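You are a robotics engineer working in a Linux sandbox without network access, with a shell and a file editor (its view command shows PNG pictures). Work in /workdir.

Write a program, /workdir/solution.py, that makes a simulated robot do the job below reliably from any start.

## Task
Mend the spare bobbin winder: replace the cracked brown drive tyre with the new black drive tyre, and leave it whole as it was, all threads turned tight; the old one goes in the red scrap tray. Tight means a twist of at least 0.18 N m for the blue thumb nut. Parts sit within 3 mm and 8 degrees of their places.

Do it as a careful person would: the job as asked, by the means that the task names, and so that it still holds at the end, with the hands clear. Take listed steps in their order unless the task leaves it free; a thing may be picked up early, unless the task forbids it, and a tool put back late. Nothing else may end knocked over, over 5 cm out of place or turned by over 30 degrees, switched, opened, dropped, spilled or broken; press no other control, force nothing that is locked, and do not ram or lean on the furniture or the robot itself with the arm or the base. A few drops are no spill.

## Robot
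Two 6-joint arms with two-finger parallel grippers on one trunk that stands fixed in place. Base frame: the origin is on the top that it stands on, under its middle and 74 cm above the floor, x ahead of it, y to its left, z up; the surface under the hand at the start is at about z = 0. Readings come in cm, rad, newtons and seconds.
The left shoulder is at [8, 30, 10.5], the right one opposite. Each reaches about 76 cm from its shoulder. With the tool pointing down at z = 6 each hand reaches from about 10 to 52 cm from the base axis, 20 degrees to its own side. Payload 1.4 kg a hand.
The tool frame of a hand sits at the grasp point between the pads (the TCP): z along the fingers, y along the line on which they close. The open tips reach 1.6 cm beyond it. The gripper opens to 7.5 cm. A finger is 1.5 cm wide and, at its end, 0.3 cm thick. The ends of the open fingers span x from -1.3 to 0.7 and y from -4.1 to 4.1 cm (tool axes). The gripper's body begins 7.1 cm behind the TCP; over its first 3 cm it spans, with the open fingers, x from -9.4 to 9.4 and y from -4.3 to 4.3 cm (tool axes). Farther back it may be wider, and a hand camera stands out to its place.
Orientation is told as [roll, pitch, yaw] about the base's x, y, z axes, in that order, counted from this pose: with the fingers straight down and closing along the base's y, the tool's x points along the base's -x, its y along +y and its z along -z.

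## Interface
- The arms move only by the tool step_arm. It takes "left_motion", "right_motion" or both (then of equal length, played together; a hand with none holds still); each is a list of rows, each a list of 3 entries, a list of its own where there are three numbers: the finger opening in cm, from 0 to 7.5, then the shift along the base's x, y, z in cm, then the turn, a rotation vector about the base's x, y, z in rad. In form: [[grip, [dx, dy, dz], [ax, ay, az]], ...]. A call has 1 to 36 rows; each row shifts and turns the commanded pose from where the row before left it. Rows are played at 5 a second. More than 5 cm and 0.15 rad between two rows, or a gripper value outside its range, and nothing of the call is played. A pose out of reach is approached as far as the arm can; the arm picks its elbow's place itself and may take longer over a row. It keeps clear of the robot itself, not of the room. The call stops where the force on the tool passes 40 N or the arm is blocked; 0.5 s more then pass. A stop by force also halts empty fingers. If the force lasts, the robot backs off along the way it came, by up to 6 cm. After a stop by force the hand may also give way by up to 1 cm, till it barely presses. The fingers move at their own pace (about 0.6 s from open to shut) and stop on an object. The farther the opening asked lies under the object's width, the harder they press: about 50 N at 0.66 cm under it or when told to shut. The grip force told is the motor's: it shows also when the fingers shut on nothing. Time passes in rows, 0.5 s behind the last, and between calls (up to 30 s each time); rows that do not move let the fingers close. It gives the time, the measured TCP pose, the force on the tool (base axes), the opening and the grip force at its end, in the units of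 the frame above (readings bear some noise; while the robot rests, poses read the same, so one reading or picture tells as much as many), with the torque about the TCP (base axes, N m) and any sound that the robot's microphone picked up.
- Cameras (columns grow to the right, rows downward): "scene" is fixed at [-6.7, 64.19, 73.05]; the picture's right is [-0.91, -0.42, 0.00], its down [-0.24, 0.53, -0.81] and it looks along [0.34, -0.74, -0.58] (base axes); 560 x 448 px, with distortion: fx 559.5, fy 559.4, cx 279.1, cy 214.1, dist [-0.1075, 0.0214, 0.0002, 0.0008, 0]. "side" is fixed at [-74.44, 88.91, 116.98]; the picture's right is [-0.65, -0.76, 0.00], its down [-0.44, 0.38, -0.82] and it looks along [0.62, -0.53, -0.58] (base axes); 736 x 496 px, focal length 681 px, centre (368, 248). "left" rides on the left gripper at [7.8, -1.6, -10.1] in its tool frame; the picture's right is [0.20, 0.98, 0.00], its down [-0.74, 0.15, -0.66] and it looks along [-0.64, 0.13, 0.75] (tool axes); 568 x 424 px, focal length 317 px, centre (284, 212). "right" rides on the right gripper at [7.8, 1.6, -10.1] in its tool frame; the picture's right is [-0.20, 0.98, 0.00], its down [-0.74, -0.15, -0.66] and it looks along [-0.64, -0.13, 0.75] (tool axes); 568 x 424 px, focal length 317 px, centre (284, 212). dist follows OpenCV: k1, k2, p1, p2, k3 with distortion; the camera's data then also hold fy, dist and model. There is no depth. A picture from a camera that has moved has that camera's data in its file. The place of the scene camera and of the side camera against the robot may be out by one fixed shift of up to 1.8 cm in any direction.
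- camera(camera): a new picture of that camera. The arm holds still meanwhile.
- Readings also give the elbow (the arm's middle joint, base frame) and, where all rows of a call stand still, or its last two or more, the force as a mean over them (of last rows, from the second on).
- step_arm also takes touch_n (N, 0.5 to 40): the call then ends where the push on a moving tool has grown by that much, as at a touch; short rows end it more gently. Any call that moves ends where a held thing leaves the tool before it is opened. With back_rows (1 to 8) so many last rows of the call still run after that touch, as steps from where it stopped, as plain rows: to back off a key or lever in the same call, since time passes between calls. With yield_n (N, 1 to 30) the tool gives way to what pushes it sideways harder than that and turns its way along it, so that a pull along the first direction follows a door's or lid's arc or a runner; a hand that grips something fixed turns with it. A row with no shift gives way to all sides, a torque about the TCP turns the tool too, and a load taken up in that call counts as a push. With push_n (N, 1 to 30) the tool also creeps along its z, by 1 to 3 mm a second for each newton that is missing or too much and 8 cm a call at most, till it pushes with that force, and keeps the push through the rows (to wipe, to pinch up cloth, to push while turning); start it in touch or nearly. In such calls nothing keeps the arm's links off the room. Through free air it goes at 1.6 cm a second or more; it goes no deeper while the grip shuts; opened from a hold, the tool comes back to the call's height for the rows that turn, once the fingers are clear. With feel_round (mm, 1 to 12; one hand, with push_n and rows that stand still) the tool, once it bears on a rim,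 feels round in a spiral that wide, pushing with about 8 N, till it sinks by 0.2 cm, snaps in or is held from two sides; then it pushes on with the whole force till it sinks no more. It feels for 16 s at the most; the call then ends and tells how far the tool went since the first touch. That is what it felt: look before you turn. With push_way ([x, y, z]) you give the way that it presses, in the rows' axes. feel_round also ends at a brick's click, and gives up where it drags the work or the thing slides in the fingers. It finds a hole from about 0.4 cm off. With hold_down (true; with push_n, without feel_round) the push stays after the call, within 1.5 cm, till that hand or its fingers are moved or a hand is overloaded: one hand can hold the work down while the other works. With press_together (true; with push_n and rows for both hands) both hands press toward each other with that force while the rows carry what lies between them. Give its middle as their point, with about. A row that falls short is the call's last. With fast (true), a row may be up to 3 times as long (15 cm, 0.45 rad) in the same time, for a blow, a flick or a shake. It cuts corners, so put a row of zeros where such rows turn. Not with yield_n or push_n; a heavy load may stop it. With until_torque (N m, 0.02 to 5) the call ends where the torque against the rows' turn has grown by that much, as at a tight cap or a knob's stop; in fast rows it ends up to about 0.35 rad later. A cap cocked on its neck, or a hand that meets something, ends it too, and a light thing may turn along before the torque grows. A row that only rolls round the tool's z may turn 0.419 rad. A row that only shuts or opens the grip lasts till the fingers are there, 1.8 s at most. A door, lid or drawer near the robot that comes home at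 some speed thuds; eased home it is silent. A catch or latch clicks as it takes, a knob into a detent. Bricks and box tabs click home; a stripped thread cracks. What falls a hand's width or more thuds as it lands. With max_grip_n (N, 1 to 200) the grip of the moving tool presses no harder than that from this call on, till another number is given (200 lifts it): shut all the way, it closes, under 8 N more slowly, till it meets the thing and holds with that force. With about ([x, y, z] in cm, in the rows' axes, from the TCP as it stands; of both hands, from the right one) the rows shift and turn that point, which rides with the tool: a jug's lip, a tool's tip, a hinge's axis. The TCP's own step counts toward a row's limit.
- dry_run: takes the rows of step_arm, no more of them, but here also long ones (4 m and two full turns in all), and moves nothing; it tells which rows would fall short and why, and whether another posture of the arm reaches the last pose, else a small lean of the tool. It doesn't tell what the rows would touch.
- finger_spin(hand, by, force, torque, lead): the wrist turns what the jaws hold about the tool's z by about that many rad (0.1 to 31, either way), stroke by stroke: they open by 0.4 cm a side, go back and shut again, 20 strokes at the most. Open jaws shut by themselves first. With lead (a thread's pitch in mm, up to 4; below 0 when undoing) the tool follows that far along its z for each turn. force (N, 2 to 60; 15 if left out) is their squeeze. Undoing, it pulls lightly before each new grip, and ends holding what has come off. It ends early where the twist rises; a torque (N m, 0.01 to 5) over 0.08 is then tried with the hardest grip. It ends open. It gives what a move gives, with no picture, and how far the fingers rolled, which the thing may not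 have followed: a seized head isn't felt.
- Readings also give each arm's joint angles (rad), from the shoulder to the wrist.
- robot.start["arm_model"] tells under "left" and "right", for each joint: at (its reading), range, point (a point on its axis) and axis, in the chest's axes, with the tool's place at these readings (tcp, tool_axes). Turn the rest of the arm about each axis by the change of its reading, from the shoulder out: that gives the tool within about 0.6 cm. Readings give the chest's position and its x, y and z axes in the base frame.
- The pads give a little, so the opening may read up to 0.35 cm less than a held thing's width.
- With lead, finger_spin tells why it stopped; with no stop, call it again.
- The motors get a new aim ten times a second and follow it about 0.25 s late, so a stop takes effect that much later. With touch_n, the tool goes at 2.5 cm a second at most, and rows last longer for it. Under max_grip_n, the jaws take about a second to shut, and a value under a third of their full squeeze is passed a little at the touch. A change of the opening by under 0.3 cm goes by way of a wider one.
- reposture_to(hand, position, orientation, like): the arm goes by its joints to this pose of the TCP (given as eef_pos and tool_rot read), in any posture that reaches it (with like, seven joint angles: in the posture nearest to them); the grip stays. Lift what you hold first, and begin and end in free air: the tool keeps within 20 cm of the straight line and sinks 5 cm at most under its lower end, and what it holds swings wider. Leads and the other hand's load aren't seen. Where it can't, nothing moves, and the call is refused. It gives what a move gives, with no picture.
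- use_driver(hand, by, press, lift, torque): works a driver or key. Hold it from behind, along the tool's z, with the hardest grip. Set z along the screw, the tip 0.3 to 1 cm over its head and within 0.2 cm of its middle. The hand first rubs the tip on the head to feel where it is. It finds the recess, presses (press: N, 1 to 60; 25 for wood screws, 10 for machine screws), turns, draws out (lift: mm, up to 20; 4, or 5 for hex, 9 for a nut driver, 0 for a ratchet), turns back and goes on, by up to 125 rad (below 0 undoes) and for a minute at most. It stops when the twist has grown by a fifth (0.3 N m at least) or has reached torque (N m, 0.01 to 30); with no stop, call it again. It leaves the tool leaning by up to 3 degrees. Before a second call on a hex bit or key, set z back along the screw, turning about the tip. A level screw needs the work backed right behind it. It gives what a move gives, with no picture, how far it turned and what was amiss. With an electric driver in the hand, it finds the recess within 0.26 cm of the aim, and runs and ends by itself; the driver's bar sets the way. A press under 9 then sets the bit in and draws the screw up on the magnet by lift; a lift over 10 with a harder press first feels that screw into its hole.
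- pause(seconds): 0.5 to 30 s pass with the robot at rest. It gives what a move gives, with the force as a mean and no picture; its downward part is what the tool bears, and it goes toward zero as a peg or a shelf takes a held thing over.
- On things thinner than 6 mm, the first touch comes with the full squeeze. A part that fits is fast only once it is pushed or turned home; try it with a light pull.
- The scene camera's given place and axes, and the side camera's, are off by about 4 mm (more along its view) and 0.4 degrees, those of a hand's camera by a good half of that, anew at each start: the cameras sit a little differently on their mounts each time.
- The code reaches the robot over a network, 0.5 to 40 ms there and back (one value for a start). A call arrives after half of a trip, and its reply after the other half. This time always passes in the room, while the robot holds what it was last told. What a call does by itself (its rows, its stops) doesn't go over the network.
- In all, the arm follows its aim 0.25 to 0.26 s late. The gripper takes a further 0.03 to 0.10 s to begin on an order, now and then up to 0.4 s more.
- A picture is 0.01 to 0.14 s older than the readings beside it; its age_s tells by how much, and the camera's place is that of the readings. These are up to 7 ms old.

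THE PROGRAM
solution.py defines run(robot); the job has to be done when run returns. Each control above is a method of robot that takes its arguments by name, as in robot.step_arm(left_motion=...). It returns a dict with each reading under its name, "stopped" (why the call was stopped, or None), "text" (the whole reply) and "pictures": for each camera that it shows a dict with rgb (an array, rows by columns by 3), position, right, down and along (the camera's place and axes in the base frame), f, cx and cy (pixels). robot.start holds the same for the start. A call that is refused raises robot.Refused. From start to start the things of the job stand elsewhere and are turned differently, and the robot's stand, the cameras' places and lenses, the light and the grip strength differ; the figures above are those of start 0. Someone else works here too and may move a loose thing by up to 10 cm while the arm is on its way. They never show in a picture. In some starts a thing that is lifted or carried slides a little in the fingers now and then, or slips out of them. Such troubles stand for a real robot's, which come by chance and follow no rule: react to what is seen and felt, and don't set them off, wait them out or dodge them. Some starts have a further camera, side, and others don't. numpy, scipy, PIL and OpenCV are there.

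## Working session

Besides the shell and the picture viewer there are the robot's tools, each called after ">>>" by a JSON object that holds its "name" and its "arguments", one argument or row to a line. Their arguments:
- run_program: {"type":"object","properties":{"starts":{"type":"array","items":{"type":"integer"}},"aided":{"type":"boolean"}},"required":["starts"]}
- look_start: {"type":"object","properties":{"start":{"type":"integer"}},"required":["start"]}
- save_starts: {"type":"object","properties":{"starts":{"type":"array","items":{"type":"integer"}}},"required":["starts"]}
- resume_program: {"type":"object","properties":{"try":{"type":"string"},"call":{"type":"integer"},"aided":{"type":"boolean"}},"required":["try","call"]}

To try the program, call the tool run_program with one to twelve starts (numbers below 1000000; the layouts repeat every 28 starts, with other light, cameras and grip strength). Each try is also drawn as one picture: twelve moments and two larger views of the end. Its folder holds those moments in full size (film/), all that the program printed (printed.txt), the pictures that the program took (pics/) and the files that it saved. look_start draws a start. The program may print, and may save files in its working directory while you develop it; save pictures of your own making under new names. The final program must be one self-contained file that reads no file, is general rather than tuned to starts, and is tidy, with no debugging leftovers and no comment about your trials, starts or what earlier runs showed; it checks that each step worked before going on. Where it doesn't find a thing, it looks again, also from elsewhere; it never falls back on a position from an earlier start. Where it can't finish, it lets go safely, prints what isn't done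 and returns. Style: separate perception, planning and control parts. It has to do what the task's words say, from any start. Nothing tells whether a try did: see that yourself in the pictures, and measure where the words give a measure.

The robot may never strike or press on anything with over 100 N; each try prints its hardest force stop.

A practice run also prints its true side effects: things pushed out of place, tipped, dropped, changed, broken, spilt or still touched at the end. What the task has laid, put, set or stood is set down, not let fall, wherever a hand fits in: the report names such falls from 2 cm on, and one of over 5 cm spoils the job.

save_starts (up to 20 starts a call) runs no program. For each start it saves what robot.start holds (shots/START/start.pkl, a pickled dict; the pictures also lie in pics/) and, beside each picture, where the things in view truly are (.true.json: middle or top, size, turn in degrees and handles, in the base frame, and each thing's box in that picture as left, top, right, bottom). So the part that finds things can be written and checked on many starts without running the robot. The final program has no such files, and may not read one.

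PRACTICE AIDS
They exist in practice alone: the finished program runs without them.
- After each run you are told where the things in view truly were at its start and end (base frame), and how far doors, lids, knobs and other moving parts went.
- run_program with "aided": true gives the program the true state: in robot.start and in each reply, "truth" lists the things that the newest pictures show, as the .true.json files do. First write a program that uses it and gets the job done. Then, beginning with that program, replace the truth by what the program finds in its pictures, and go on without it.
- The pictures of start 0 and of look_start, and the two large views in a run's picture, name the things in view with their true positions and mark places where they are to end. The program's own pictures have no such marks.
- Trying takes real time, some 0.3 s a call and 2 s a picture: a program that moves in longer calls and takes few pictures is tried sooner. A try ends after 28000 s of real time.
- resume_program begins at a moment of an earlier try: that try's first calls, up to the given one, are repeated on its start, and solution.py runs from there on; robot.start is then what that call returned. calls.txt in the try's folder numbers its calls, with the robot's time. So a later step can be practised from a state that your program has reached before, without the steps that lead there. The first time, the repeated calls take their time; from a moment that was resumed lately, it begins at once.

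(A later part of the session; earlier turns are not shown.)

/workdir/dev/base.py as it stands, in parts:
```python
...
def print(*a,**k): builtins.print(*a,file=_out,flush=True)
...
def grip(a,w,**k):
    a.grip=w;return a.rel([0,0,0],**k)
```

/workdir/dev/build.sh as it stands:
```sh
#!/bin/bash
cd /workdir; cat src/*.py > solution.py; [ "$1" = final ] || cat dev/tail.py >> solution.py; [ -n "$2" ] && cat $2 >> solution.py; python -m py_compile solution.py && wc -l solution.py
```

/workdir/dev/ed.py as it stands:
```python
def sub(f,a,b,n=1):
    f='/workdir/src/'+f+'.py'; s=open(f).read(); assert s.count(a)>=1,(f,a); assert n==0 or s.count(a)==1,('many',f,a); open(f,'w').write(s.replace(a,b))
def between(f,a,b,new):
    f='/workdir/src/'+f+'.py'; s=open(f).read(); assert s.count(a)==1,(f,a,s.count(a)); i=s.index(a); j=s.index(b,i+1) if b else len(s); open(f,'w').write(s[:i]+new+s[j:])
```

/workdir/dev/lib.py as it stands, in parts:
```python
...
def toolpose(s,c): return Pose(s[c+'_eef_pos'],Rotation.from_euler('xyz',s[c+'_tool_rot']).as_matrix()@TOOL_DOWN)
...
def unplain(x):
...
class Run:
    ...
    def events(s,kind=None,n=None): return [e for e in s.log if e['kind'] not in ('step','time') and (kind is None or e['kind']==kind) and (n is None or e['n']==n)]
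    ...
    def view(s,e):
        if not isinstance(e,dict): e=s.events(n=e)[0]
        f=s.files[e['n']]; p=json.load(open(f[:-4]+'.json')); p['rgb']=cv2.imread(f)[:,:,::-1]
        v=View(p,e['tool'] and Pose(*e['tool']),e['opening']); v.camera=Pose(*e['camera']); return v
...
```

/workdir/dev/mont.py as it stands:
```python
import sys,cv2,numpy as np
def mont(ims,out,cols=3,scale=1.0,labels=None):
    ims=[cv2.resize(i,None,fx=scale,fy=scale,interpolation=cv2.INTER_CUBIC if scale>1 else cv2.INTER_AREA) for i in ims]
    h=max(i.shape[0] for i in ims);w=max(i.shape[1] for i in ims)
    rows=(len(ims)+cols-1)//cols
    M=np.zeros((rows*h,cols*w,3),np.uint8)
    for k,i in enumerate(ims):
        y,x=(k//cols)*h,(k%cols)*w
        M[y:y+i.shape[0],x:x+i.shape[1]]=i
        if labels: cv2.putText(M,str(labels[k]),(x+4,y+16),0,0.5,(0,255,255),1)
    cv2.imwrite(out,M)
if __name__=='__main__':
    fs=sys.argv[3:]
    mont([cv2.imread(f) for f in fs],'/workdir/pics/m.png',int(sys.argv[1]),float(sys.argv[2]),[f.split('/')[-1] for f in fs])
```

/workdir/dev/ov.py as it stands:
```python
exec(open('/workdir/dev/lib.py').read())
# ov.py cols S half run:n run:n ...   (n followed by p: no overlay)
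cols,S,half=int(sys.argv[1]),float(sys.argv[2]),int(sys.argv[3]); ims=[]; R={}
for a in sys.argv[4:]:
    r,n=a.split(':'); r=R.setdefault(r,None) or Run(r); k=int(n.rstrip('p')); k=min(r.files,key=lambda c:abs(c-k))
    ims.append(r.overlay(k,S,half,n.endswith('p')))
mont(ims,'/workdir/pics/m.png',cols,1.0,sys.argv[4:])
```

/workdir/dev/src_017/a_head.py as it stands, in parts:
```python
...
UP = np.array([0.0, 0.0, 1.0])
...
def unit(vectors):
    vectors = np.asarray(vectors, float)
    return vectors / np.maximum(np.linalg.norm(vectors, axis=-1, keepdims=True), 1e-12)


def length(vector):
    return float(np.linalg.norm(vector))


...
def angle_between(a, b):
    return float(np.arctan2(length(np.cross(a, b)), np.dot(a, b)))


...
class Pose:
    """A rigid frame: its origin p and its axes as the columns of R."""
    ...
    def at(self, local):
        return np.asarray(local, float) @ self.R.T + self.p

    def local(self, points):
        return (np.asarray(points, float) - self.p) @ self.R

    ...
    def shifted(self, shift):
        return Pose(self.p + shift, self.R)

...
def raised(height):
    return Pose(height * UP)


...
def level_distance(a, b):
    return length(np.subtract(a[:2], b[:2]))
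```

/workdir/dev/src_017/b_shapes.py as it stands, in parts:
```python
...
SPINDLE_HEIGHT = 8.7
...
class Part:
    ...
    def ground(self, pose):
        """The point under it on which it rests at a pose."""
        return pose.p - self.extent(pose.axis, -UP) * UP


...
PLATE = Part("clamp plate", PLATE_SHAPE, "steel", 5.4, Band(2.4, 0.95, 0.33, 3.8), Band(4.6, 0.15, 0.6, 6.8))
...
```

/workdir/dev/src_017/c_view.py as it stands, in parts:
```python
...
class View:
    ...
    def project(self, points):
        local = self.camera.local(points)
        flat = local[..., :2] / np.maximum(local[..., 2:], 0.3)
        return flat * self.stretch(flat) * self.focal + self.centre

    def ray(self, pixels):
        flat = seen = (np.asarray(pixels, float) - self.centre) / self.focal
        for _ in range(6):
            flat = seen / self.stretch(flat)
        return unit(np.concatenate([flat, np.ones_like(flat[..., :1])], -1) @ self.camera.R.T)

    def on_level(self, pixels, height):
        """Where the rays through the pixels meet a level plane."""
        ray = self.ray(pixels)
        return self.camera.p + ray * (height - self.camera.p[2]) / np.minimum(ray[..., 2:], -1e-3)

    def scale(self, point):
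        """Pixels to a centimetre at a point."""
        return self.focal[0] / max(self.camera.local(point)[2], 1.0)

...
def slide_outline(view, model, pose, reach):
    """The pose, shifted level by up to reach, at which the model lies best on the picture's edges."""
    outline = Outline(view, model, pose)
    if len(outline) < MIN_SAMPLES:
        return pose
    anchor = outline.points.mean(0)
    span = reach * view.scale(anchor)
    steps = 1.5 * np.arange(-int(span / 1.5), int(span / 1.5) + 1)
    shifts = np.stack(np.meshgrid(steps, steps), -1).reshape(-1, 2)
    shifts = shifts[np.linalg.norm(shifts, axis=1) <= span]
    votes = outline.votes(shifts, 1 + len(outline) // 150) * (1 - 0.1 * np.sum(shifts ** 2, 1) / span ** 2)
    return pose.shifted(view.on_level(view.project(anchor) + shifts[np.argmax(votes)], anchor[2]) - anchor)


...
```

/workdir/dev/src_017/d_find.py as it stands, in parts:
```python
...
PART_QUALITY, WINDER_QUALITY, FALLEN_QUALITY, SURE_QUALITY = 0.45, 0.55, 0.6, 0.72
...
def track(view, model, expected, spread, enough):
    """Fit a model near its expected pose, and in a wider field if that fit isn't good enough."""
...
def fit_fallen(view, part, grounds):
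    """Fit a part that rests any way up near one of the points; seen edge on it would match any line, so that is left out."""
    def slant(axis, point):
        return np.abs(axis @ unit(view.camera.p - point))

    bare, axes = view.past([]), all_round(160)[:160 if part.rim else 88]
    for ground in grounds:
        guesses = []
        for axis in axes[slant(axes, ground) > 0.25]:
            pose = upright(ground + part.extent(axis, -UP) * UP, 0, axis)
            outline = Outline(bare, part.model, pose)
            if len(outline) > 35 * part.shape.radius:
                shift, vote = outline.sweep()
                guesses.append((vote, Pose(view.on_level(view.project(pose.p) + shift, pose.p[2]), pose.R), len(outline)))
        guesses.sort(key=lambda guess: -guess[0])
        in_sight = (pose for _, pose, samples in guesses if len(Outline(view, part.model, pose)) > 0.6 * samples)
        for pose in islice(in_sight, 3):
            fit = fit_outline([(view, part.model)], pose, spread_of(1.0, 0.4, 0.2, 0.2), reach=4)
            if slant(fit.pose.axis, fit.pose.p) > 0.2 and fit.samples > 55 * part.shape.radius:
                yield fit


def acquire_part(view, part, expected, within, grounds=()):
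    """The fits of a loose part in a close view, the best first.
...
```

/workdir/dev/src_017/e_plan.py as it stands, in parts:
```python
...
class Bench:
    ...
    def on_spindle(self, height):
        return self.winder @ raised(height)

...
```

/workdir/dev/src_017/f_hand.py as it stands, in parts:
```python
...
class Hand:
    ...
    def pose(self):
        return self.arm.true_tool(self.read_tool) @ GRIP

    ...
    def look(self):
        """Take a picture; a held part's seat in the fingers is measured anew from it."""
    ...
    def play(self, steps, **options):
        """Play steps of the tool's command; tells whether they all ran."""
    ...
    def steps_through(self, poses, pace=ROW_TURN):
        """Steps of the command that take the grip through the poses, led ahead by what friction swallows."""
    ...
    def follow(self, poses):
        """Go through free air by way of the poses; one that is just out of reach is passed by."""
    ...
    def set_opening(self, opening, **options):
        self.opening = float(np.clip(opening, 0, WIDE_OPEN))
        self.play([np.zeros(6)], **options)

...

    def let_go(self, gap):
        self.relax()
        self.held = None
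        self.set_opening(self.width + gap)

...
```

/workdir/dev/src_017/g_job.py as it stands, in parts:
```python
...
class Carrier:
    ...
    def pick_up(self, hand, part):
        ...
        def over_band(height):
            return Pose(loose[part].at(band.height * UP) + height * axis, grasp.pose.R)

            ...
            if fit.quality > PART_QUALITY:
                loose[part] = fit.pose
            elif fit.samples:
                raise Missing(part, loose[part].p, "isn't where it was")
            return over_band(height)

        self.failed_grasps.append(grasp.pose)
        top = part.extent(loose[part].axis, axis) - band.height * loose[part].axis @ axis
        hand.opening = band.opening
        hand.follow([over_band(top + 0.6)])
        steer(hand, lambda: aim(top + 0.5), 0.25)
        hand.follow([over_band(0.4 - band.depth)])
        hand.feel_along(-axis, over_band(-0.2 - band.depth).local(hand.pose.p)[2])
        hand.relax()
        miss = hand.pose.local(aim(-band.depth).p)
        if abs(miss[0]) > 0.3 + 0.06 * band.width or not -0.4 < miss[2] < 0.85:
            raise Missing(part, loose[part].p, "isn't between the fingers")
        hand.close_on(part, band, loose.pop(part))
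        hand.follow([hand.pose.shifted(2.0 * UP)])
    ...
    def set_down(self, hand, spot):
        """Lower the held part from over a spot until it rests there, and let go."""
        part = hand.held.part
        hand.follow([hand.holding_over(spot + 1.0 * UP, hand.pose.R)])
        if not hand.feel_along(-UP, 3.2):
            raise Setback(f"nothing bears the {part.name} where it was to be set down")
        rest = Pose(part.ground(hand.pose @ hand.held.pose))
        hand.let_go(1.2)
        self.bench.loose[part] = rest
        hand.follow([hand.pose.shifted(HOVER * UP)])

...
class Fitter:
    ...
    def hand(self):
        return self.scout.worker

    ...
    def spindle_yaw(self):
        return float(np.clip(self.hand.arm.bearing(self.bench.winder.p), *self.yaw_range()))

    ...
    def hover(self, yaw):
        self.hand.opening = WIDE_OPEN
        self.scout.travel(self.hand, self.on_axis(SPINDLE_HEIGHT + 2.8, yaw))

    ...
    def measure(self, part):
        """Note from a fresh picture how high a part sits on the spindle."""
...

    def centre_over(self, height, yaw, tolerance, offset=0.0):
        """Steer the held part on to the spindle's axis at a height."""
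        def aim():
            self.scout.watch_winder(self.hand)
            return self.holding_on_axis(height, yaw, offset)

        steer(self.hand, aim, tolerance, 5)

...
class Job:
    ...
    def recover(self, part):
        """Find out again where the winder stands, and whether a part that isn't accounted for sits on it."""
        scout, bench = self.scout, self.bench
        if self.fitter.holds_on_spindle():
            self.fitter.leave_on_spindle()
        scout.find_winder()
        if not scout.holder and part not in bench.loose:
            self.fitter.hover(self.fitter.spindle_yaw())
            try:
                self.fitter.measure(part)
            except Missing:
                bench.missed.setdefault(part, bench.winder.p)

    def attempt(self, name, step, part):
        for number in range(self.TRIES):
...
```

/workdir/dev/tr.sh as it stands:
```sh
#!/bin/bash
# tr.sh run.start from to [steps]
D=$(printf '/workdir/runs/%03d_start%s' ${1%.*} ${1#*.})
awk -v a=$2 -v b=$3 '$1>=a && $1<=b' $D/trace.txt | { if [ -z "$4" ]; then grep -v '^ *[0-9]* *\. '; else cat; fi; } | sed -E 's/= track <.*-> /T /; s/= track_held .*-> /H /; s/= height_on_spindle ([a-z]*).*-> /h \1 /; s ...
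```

```bash
cd /workdir && python dev/ov.py 3 2 110 18.120:189p 18.120:191p 18.13:353 && python - <<'EOF'
exec(open('/workdir/dev/lib.py').read())
r=Run('18.13')
for e in r.log:
    if e['kind']=='step' and e['n']==352: print(e['reply']['text'][:900])
r=Run('18.120'); v=r.view(191); w=unplain(r.events('track',191)[0]['result']).pose
for h in (8.1,7.5):
    t=time.time(); f=acquire_part(v,PLATE,w@raised(h),1.0); print([(w.local(x.pose.p),x.pose.axis,round(x.quality,2),x.samples) for x in f],time.time()-t)
EOF
W=200 dev/tr.sh 18.13 356 470 | grep "TRUE\|SETB\|< feas\|close_on" | head -50
```

```text
clock: 473.5
left_eef_pos: [23.86, -3.7, 5.96]
left_tool_rot: [-0.033, -0.679, -0.941]
left_contact_force: [-0.1, -0.9, -0.3]
left_wrist_torque: [-0.04, -0.01, -0.01]
left_gripper_width: 6.98
left_grip_force: 0.0
left_joint angles: [1.098, 0.042, 0.0, 2.154, 0.271, 1.635, 0.122]
left_elbow: [7.4, 27.29, 36.92]
right_eef_pos: [39.39, -29.93, 12.3]
right_tool_rot: [-0.002, 0.03, -0.007]
right_contact_force: [-0.1, 0.4, -0.1]
right_wrist_torque: [0.03, 0.01, -0.04]
right_gripper_width: 7.48
right_grip_force: 0.0
right_joint angles: [0.002, 0.445, 0.0, 1.292, 1.436, 1.573, 0.01]
right_elbow: [19.39, -29.99, 34.28]
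left joints allow a turn about the tool's z of: [2.269, -1.92]
chest position: [0.0, 0.0, 10.5]
chest axes: [[1.0, 0.0, 0.0], [0.0, 1.0, 0.0], [0.0, 0.0, 1.0]]
stops so far: 1, the hardest at 40 N
stopped in row 1 (left hand): the force on the tool passed its limit at 40 N (the rea
[(array([ 0.01, -0.07,  8.13]), array([ 0.29, -0.16,  0.94]), np.float64(0.78), 206), (array([ 0.01, -0.07,  8.13]), array([ 0.29, -0.16,  0.94]), np.float64(0.78), 206), (array([0.12, 0.29, 7.74]), array([ 0.11, -0.1 ,  0.99]), np.float64(0.5), 213)] 0.8012666702270508
[(array([ 0.03, -0.02,  8.07]), array([ 0.28, -0.16,  0.95]), np.float64(0.79), 206), (array([ 0.03, -0.02,  8.07]), array([ 0.28, -0.16,  0.95]), np.float64(0.78), 206), (array([ 0.03, -0.02,  8.48]), array([-0.29,  0.16, -0.94]), np.float64(0.66), 176), (array([0.13, 0.31, 7.71]), array([ 0.11, -0.1 ,  0.99]), np.float64(0.49), 213), (array([0.14, 0.32, 7.7 ]), array([ 0.11, -0.1 ,  0.99]), np.float64(0.49), 214)] 0.6373639106750488
 368 ! SETBACK in pick_up: the clamp plate isn't between the fingers
 373 ! SETBACK in measure: the clamp plate isn't on the spindle
 379 < feasible <25.44,-5.48,1.80 y.30 a-.466,-.119>s-30.3b4.6
 380 < feasible <25.26,-5.29,1.80 y1.15 a-.179,-.443>s-26.4b4.6
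 381 < feasible <25.26,-5.29,1.80 y1.15 a-.179,-.443>s-26.4b4.6
 389 > close_on R plate <25.15,-5.45,2.53 y2.97 a.016,.010 DOWN>
 391 TRUE pl[24.8,-6.1,1.9]y-12.0t180
 392 TRUE pl[24.5,-6.3,3.3]y-12.0t179
 394 TRUE pl[24.6,-6.3,3.4]y-12.0t179
 394 < feasible <23.27,-6.80,3.35 y2.75 a-.789,.327>s-15.5b4.6
 395 TRUE pl[23.2,-7.2,6.7]y68.0t94
 397 TRUE pl[23.2,-7.3,4.5]y68.0t94
 398 TRUE pl[23.2,-7.2,4.3]y68.0t94
 399 TRUE pl[23.2,-7.2,4.0]y68.0t94
 400 TRUE pl[23.2,-7.3,3.6]y68.0t94
 401 TRUE pl[23.2,-7.3,3.4]y68.0t94
 402 TRUE pl[23.3,-7.3,3.4]y68.0t96
 403 TRUE pl[23.3,-7.2,3.4]y69.0t96
 404 TRUE pl[25.4,-7.7,2.4]y67.0t148
 408 < feasible <22.87,-6.44,1.83 y-1.44>s3.1b2.4
 409 < feasible <22.87,-6.44,1.83 y-1.44>s3.1b2.4
 412 < feasible <26.04,-6.95,2.37 y-2.34 a-.352,-.210>s-23.8b4.6
 419 TRUE pl[25.4,-7.7,2.4]y67.0t149
 423 ! SETBACK in pick_up: the clamp plate isn't between the fingers
 424 TRUE tray[26.8,-17.2,1.6]y-123.0tNone
 428 ! SETBACK in measure: the clamp plate isn't on the spindle
 434 < feasible <25.91,-7.02,2.02 y-2.08 a.033,-.048>s-25.5b4.6
 435 < feasible <26.08,-6.86,2.08 y.94 a-.256,-.322>s-21.7b4.6
 436 < feasible <26.08,-6.86,2.08 y.94 a-.256,-.322>s-21.7b4.6
 446 TRUE pl[25.4,-7.7,2.4]y67.0t150
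 449 > close_on R plate <26.48,-6.77,3.02 y-1.30 a-.233,-.345 DOWN>
 451 TRUE pl[25.6,-7.8,2.4]y71.0t148
 452 TRUE pl[25.4,-8.0,4.1]y71.0t148
 454 TRUE pl[25.5,-7.9,4.1]y71.0t148
 454 < feasible <23.24,-6.78,3.23 y2.75 a-.742,.308>s-11.6b4.6
 455 TRUE pl[23.3,-7.4,7.3]y-64.0t71
 457 TRUE pl[23.3,-7.2,5.1]y-63.0t71
 458 TRUE pl[23.3,-7.2,4.6]y-64.0t71
 459 TRUE pl[23.3,-7.2,4.3]y-64.0t71
 460 TRUE pl[23.3,-7.2,3.9]y-64.0t71
 461 TRUE pl[23.3,-7.2,3.6]y-64.0t71
 462 TRUE pl[23.3,-7.2,3.5]y-63.0t71
 463 TRUE pl[23.3,-7.2,3.5]y-62.0t70
 464 TRUE pl[23.3,-7.2,3.5]y-63.0t70
 465 TRUE pl[21.4,-6.2,1.9]y-40.0t0
 469 < feasible <22.90,-6.29,1.49 y-1.28>s2.8b2.4
 470 < feasible <22.90,-6.29,1.49 y-1.28>s2.8b2.4
```

View /workdir/pics/m.png

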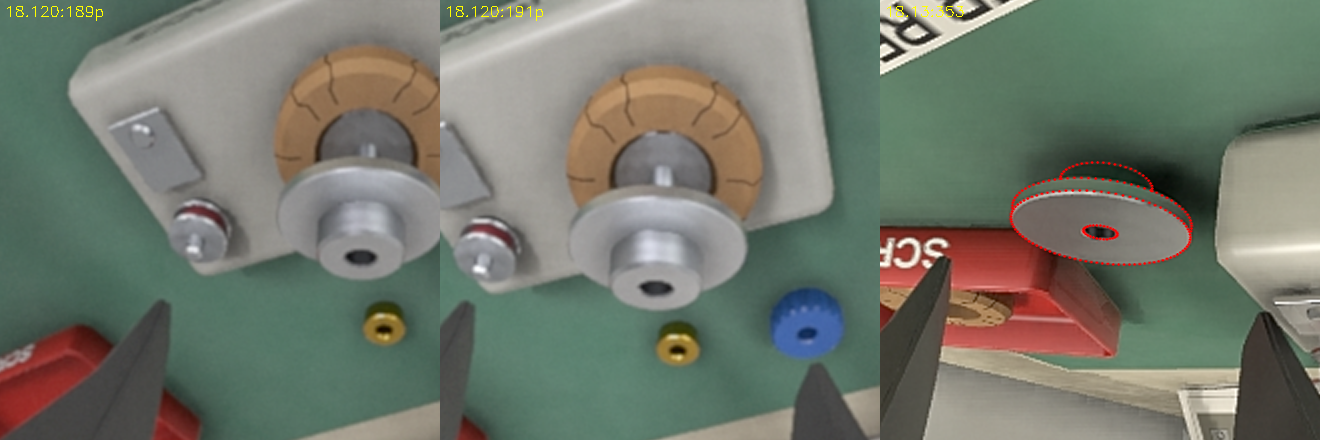

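```bash
cd /workdir && W=130 dev/tr.sh 18.13 357 368 s; W=130 dev/tr.sh 18.13 413 423 s;  python - <<'EOF'
exec(open('/workdir/dev/lib.py').read())
r=Run('18.13')
for e in r.log:
    if e['kind']=='step' and e['n']==352: print(e['reply']['stopped']); T=toolpose(e['reply'],'left'); print(T.at([(9.4,0,-8.5),(7.8,-1.6,-10.1),(-9.4,0,-7),(0,0,-20)]))
print(r.events(n=353)[0]['truth'])
EOF
python - <<'EOF'
import cv2,glob
f=sorted(glob.glob('/workdir/runs/018_start13/film/*')); print(f)
EOF
```

```text
 357 T <25.06,-5.89,2.45 y-2.75 a-.000,-.017 DOWN>q.85n192
 358 . L 1r g6.8 d[.24,.67,.24] r[.01,-.01,.02] -> [24.20,-4.81,5.03] [-.04,-.70,-.94] F[1, -3, 1] T[.09,-.05,-.07] w6.82/0 stops 
 359 T <25.22,-5.77,2.55 y-2.29 a.004,-.018 DOWN>q.84n192
 360 . L 1r g6.8 d[-.24,.51,.08] r[.01,.01,-.02] -> [24.06,-4.65,5.08] [-.05,-.70,-.95] F[2, -4, 1] T[.01,-.04,-.08] w6.82/0 stops
 361 . L 1r g6.8 d[.56,-.38,-2.19] r[.02,.01,.02] -> [24.40,-5.29,4.40] [-.05,-.71,-.94] F[-2, 0, 5] T[.21,-.16,.03] w6.80/0 stops
 361 > feel_along L [.27,-.39,-.88] 1.34
 362 . L 1r g6.8 d[.05,-.17,-.25] r[-.00,.00,-.00] -> [24.47,-5.51,4.15] [-.05,-.71,-.95] F[-3, 1, 6] T[.13,-.17,.08] w6.80/0 stop
 363 . L 1r g6.8 d[.09,-.14,-.31] r[.00,.00,.00] -> [24.63,-5.80,3.85] [-.06,-.72,-.95] F[-2, 1, 4] T[.16,-.16,.07] w6.80/0 stops 
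 364 . L 1r g6.8 d[.09,-.14,-.31] r[.00,.00,.00] -> [24.71,-6.04,3.68] [-.06,-.72,-.94] F[-2, 0, 6] T[.17,-.16,.05] w6.80/0 stops 
 365 . L 1r g6.8 d[.09,-.14,-.31] r[.00,.00,.00] -> [24.84,-6.30,3.48] [-.06,-.73,-.94] F[-2, 0, 6] T[.22,-.20,.03] w6.80/0 stops 
 366 . L 1r g6.8 d[.09,-.14,-.31] r[.00,.00,.00] -> [24.99,-6.56,3.27] [-.06,-.73,-.94] F[-3, 0, 6] T[.23,-.18,.06] w6.80/0 stops 
 366 < feel_along False
 367 . L 1r g6.8 d[-.01,-.88,.96] r[-.03,-.01,-.01] -> [24.95,-6.60,3.31] [-.06,-.73,-.95] F[-2, 1, 4] T[.10,-.10,-.02] w6.80/0 st
 368 T <25.13,-5.73,2.51 y-2.20 a.004,-.014 DOWN>q.89n179
 368 ! SETBACK in pick_up: the clamp plate isn't between the fingers
 368 > recover plate
 368 > find_winder 
 368 > sight_winder L [31.21,5.78,1.20]
 368 > look_at [31.21,5.78,7.20] 7.00 L
 413 . L 10r g7.5 d[1.35,-2.09,.21] r[.35,-.26,-.90] -> [24.20,-7.93,7.60] [.08,.18,-2.35] F[-1, 3, -1] T[-.04,.02,.00] w7.50/0 st
 414 = spot_part plate 1.33 -> ((.99,[25.80,-7.20,1.33]),(.32,[17.10,-9.60,1.33]))
 414 = acquire_part plate <25.87,-7.01,3.05 y.35 a-.298,-.421 DOWN> 12.00 -> (<25.88,-6.81,3.16 y.31 a-.309,-.417 DOWN>q.87n168,<2
 414 < hover_over <26.04,-6.95,2.37 y-2.34 a-.352,-.210>s-23.8b4.6
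 415 . L 1r g6.8 d[.59,.63,-.28] r[-.02,.01,.01] -> [24.51,-7.45,6.62] [.07,.18,-2.35] F[1, -4, 0] T[.02,.02,.06] w6.78/0 stops so
 416 T <26.07,-6.76,3.20 y.31 a-.312,-.420 DOWN>q.87n166
 417 . L 1r g6.8 d[.31,.02,.33] r[-.01,.00,.00] -> [24.99,-7.34,7.02] [.08,.17,-2.35] F[1, -4, 0] T[.02,.00,.03] w6.78/0 stops so 
 418 T <26.10,-6.81,3.31 y.31 a-.310,-.418 DOWN>q.89n167
 419 . L 2r g6.8 d[.92,.47,-2.38] r[-.00,.00,.00] -> [25.85,-7.02,5.08] [.08,.17,-2.35] F[0, -4, 1] T[.02,-.04,.03] w6.78/0 stops 
 419 TRUE pl[25.4,-7.7,2.4]y67.0t149
 419 > feel_along L [.35,.21,-.91] .99
 420 . L 1r g6.8 d[.11,.06,-.33] r[.00,.00,.00] -> [25.95,-7.07,5.03] [.09,.16,-2.35] F[0, -3, 3] T[-.10,-.05,.00] w6.78/0 stops s
 421 . L 1r g6.8 d[.12,.07,-.32] r[.00,.00,.00] -> [25.95,-7.06,4.95] [.10,.16,-2.35] F[-1, -3, 4] T[-.07,-.07,.00] w6.78/0 stops 
 421 < feel_along True
 422 . L 1r g6.8 d[-.20,-.24,.41] r[-.01,-.01,-.00] -> [25.93,-7.07,4.98] [.10,.16,-2.35] F[0, -1, 2] T[-.06,-.02,.00] w6.78/0 sto
 423 T <25.97,-6.85,3.18 y.31 a-.309,-.417 DOWN>q.90n159
 423 ! SETBACK in pick_up: the clamp plate isn't between the fingers
 423 > recover plate
 423 > find_winder 
 423 > sight_winder L [31.07,5.64,1.20]
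 423 > look_at [31.07,5.64,7.20] 7.00 L
stopped in row 1 (left hand): the force on the tool passed its limit at 40 N (the readings are from after the stop); the commanded pose is now the measured one
[[16.64  6.69  6.67]
 [15.51  5.61  8.96]
 [25.77 -5.92 17.31]
 [17.    6.83 21.52]]
{'W': ([30.2, 3.2, 5.6], -108.0, 0), 'new': ([30.9, 5.3, 6.0], -126.0, 0), 'pl': ([24.8, -6.1, 1.9], -13.0, 180), 'nut': ([43.3, 6.2, 2.0], 125.0, 0), 'old': ([26.7, -17.7, 2.2], -130.0, 0), 'tray': ([26.7, -17.2, 1.6], -123.0, None), 'co': ([23.8, 8.8, 1.8], -81.0, 0)}
['/workdir/runs/018_start13/film/00_0s.png', '/workdir/runs/018_start13/film/01_29s.png', '/workdir/runs/018_start13/film/02_57s.png', '/workdir/runs/018_start13/film/03_105s.png', '/workdir/runs/018_start13/film/04_153s.png', '/workdir/runs/018_start13/film/05_222s.png', '/workdir/runs/018_start13/film/06_313s.png', '/workdir/runs/018_start13/film/07_436s.png', '/workdir/runs/018_start13/film/08_608s.png', '/workdir/runs/018_start13/film/09_711s.png', '/workdir/runs/018_start13/film/10_838s.png', '/workdir/runs/018_start13/film/11_965s.png']
```

View /workdir/runs/018_start13/film/07_436s.png

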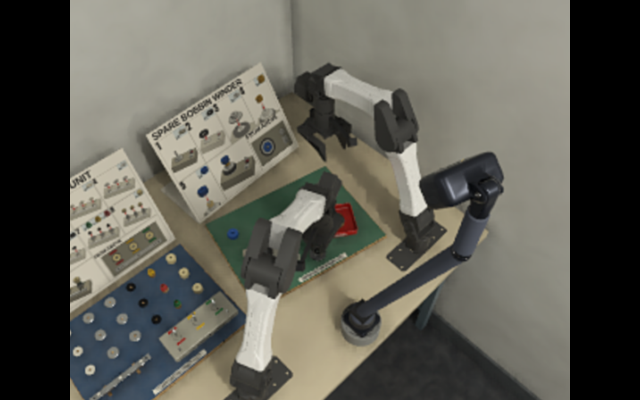

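```bash
cd /workdir && for r in 2 1; do grep "DROP\|SETBACK" runs/018_start$r/trace.txt | grep -v measure | tr -s ' ' | cut -c1-100; done; n=$(grep "SETBACK.*winder isn" runs/018_start2/trace.txt | awk '{print $1}' | tail -1); W=150 dev/tr.sh 18.2 $((n-22)) $((n+6)) | grep -v "trav\|feel"
```

```text
 183 DROP plate at row 7/10
 187 ! SETBACK in travel: the clamp plate slipped out of the fingers
 207 ! SETBACK in pick_up: the clamp plate isn't where it was
 241 ! SETBACK in pick_up: the clamp plate isn't between the fingers
 291 ! SETBACK in reach_round: the winder isn't where it was
 407 DROP plate at row 2/10
 411 ! SETBACK in travel: the clamp plate slipped out of the fingers
 468 ! SETBACK in pick_up: the brass collar isn't where it was
 492 DROP collar at row 9/17
 496 ! SETBACK in travel: the brass collar slipped out of the fingers
 191 DROP plate at row 8/12
 195 ! SETBACK in travel: the clamp plate slipped out of the fingers
 339 DROP plate at row 8/13
 343 ! SETBACK in travel: the clamp plate slipped out of the fingers
 399 ! SETBACK in pick_up: the brass collar isn't where it was
 465 DROP nut at row 8/17
 469 ! SETBACK in travel: the blue thumb nut slipped out of the fingers
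 271 T <42.96,-.98,.14 y-2.50 a.059,-.024>q.57n386
 271 T <31.95,6.80,4.19 y.07 a-.698,.547>q.81n196
 271 > close_on L plate <31.95,6.80,4.19 y.07 a-.698,.547>
 274 TRUE pl[31.4,8.5,5.0]y-135.0t61
 275 H <.66,.04,-.56 y.82 a-.568,.005>q.80n177
 275 > park L
 275 = plan_parking brown -> [24.00,-5.40,1.20] [4.3s]
 275 = plan_parking plate -> [31.20,10.20,1.20] [1.3s]
 275 > carry_over L [31.20,10.20,1.20]
 275 > feasible L
 276 TRUE pl[31.4,8.5,5.1]y-135.0t62
 276 < feasible <31.07,10.06,1.88 y.83 a.381,.421>s3.0b2.4
 277 TRUE pl[31.7,10.5,5.7]y-54.0t3
 278 H <.55,.01,-.46 y.82 a-.584,.003>q.84n174
 278 > set_down L [31.20,10.20,1.20]
 279 TRUE pl[31.7,10.5,3.4]y-54.0t3
 280 TRUE pl[31.8,10.5,3.2]y-54.0t3
 281 TRUE pl[31.7,10.5,2.8]y-54.0t3
 282 TRUE pl[31.8,10.5,2.3]y-54.0t3
 283 TRUE pl[31.7,10.5,2.0]y-54.0t3
 287 TRUE pl[31.7,10.5,1.9]y-54.0t0
 288 < attempt True
 288 > attempt lay the old tyre in the scrap tray brown
 288 > scrap brown
 288 > feasible L (<32.76,-16.00,2.11 y-1.04 a-.100,.172>s.3b5.6,<32.74,-16.00,2.11 y-1.19 a-.073,.185>s.3b5.6,<32.77,-15.99,2.11 y-.89 a-.124,.155>s.
 289 < feasible <32.76,-16.00,2.11 y-1.04 a-.100,.172>s.3b5.6
 289 > get_hold brown L
 289 > fetch brown L
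 289 > take_off brown
 289 > reach_round brown -.70
 289 > hover -.70
 291 T <43.09,-.90,1.11 y-2.51 a.002,-.001>q.08n445
 291 ! SETBACK in reach_round: the winder isn't where it was
 291 > recover brown
 291 > find_winder 
 291 > sight_winder L [43.24,-1.10,1.20]
 291 > look_at [43.24,-1.10,7.20] 7.00 L
 294 = spot_winder -> ([51.64,-7.81,1.20],[52.76,-3.59,1.20])
 294 = acquire_winder [51.64,-7.81,1.20] -> <53.81,-8.82,1.25 y1.37 a.111,-.042>q.24n487 [1.1s]
 294 = acquire_winder [52.76,-3.59,1.20] -> <52.98,-1.30,1.21 y-1.85 a.124,.051>q.23n438 [1.1s]
 294 = acquire_winder [43.24,-1.10,1.20] -> <43.97,1.17,1.79 y.02 a-.162,.002>q.14n507 [1.1s]
 294 < sight_winder False
 294 > look_at [43.24,-1.10,1.20] 13.50
```

```bash
cd /workdir && W=150 dev/tr.sh 18.2 196 272 | grep " T <\|TRUE\|SETB\|< hover_o\|acquire_p" | cut -c1-130
```

```text
 200 = acquire_part plate <30.60,8.54,1.20 y.00> 10.00 -> (<32.04,6.77,3.04 y.09 a-.532,.640>q.79n232,<32.06,6.76,3.01 y-.02 a-.53
 204 T <42.03,-.11,1.65 y-2.53 a.015,.010>q.39n462
 205 = acquire_part plate <32.04,6.77,3.04 y.09 a-.532,.640> 12.00 -> (<32.27,6.97,3.95 y.09 a-.542,.633>q.76n228)
 205 < hover_over <31.65,7.24,3.29 y-.88 a-.351,.424>s-4.8b2.4
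 207 T <45.59,-6.35,.17 y-2.44 a.039,.024>q.53n408
 207 T <35.02,5.06,3.72 y.09 a-.549,.648>q.40n230
 207 ! SETBACK in pick_up: the clamp plate isn't where it was
 220 T <36.94,4.48,1.33 y-2.46 a-.003,-.003>q.88n468
 220 ! SETBACK in measure: the clamp plate isn't on the spindle
 223 = acquire_part plate <32.27,6.97,1.20 y.00> 10.00 -> (<32.09,6.81,2.93 y.24 a-.525,.637>q.76n231,<32.10,6.80,2.91 y-.02 a-.52
 229 T <36.68,4.04,1.04 y-2.45 a.001,.002>q.83n442
 229 = acquire_part plate <32.09,6.81,2.93 y.24 a-.525,.637> 12.00 -> (<32.13,6.71,2.93 y.24 a-.530,.635>q.79n229,<32.48,6.35,1.40
 229 < hover_over <31.58,7.42,3.14 y-.88 a.024,-.018>s-8.7b2.4
 231 T <36.79,4.23,1.21 y-2.45 a.005,.002>q.80n325
 231 T <32.21,6.88,3.00 y.23 a-.534,.636>q.80n228
 233 T <36.85,4.30,1.29 y-2.45 a-.000,.001>q.78n323
 233 T <32.24,6.95,3.01 y.23 a-.537,.635>q.80n221
 235 T <36.86,4.29,1.21 y-2.45 a.001,.002>q.79n337
 235 T <32.26,6.94,2.99 y.23 a-.539,.635>q.80n214
 237 TRUE pl[31.8,8.4,3.5]y-140.0t58
 238 TRUE pl[31.7,8.4,3.5]y-138.0t60
 239 TRUE pl[31.6,8.4,3.5]y-133.0t63
 241 T <36.80,4.24,1.18 y-2.45 a-.003,.001>q.77n231
 241 T <32.13,6.67,2.83 y.21 a-.567,.628>q.53n182
 241 ! SETBACK in pick_up: the clamp plate isn't between the fingers
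 246 T <36.99,4.68,1.08 y-2.45 a.000,-.003>q.89n468
 246 ! SETBACK in measure: the clamp plate isn't on the spindle
 249 = acquire_part plate <32.13,6.67,1.20 y.00> 10.00 -> (<31.83,6.75,3.24 y.07 a-.689,.546>q.73n229,<31.83,6.75,3.24 y.07 a-.689
 255 T <38.21,3.41,1.70 y-2.47 a-.033,-.025>q.46n440
 256 = acquire_part plate <31.83,6.75,3.24 y.07 a-.689,.546> 12.00 -> (<31.60,6.78,4.05 y.08 a-.698,.549>q.86n215)
 256 < hover_over <31.31,7.19,3.40 y-.71 a-.380,.255>s-6.6b2.4
 258 T <41.17,1.11,1.06 y-2.44 a-.007,.009>q.38n378
 259 T <31.82,6.85,4.08 y.07 a-.699,.544>q.83n213
 261 T <37.08,4.07,1.44 y-2.50 a-.017,.001>q.35n411
 262 T <31.89,6.88,4.06 y.07 a-.698,.543>q.82n211
 264 T <40.52,2.05,1.42 y-2.44 a-.028,-.018>q.39n401
 265 T <31.83,6.95,4.09 y.07 a-.700,.548>q.84n212
 267 TRUE pl[31.6,8.4,3.5]y-134.0t62
 271 T <42.96,-.98,.14 y-2.50 a.059,-.024>q.57n386
 271 T <31.95,6.80,4.19 y.07 a-.698,.547>q.81n196
```

```bash
cd /workdir && cat > /tmp/e.py <<'EOF'
exec(open('/workdir/dev/ed.py').read())
sub('c_view','''    def scale(self, point):
''','''    def shift_of(self, point, pixels):
        """The shift that moves a point by so many pixels: a level one, unless it is seen at a grazing angle."""
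        pixel, sight = self.project(point) + pixels, point - self.camera.p
        if unit(sight)[2] < -0.45:
            return self.on_level(pixel, point[2]) - point
        return length(sight) * self.ray(pixel) - sight

    def scale(self, point):
''')
sub('c_view',"pose.shifted(view.on_level(view.project(anchor) + shifts[np.argmax(votes)], anchor[2]) - anchor)","pose.shifted(view.shift_of(anchor, shifts[np.argmax(votes)]))")
sub('d_find',"Pose(view.on_level(view.project(pose.p) + shift, pose.p[2]), pose.R)","pose.shifted(view.shift_of(pose.p, shift))")
sub('c_view','"""The pose, shifted level by up to reach,','"""The pose, shifted by up to reach,')
sub('f_hand','''    def let_go(self, gap):
''','''    def tip_over(self):
        """Tip a held part that stands on its edge toward its underside, letting it pivot in a light grip."""
        axis, radius = (self.pose @ self.held.pose).axis, self.held.part.shape.radius
        leans = np.linspace(angle_between(axis, UP), 0.85, 8)
        arc = radius * (np.outer(np.sin(leans), UP) - np.outer(np.cos(leans), unit(axis * (1, 1, 0))))
        poses = [self.pose.shifted(point - arc[0] - 0.6 * UP) for point in arc]
        self.play(self.steps_through(poses), max_grip_n=self.SQUEEZE / 3)

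    def let_go(self, gap):
''')
sub('g_job','''        rest = Pose(part.ground(hand.pose @ hand.held.pose))
''','''        if angle_between((hand.pose @ hand.held.pose).axis, UP) > 1.15:
            hand.tip_over()
        rest = Pose(part.ground(hand.pose @ hand.held.pose))
''')
sub('g_job','''        hand.opening = band.opening
        hand.follow([over_band(top + 0.6)])
''','''        hand.set_opening(band.opening)
        hand.follow([over_band(top + 1.6), over_band(top + 0.6)])
''')
sub('g_job','''    def centre_over(self, height''','''    def look_on_spindle(self, part):
        """Look whether a lost part has fallen back on to the stack or hangs on the spindle's tip."""
        self.hover(self.spindle_yaw())
        try:
            self.measure(part)
        except Missing:
            fits = acquire_part(self.hand.look(), part, self.bench.on_spindle(SPINDLE_HEIGHT - 0.7), 1.0)
            if fits and fits[0].quality > FALLEN_QUALITY and level_distance(fits[0].pose.p, self.bench.winder.p) < 0.8:
                self.bench.loose[part] = fits[0].pose

    def centre_over(self, height''')
sub('g_job','''            self.fitter.hover(self.fitter.spindle_yaw())
            try:
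                self.fitter.measure(part)
            except Missing:
                bench.missed.setdefault(part, bench.winder.p)
''','''            bench.missed.setdefault(part, bench.winder.p)
            self.fitter.look_on_spindle(part)
''')
EOF
python /tmp/e.py; dev/build.sh dev dev/x_drop.py; python - <<'EOF'
exec(open('/workdir/dev/lib.py').read())
r=Run('18.2')
for n in (204,207,255,258,261,264,271):
    e=r.events('track',n)[0]; a=unplain(e['args']); f=track(r.view(e),*a); print(n,a[1].p,f.pose.p,round(f.quality,2),f.samples)
EOF
```

```text
2212 solution.py
204 [37.04  4.64  1.2 ] [36.74  4.47  2.18] 0.66 416
207 [37.04  4.64  1.2 ] [36.74  4.44  2.18] 0.66 381
255 [36.99  4.64  1.2 ] [36.46  4.13  2.04] 0.7 419
258 [36.99  4.64  1.2 ] [36.66  4.24  2.18] 0.69 369
261 [36.99  4.64  1.2 ] [36.71  4.28  2.22] 0.69 377
264 [36.99  4.64  1.2 ] [36.66  4.34  2.17] 0.69 400
271 [36.99  4.64  1.2 ] [36.87  4.03  2.14] 0.65 348
```

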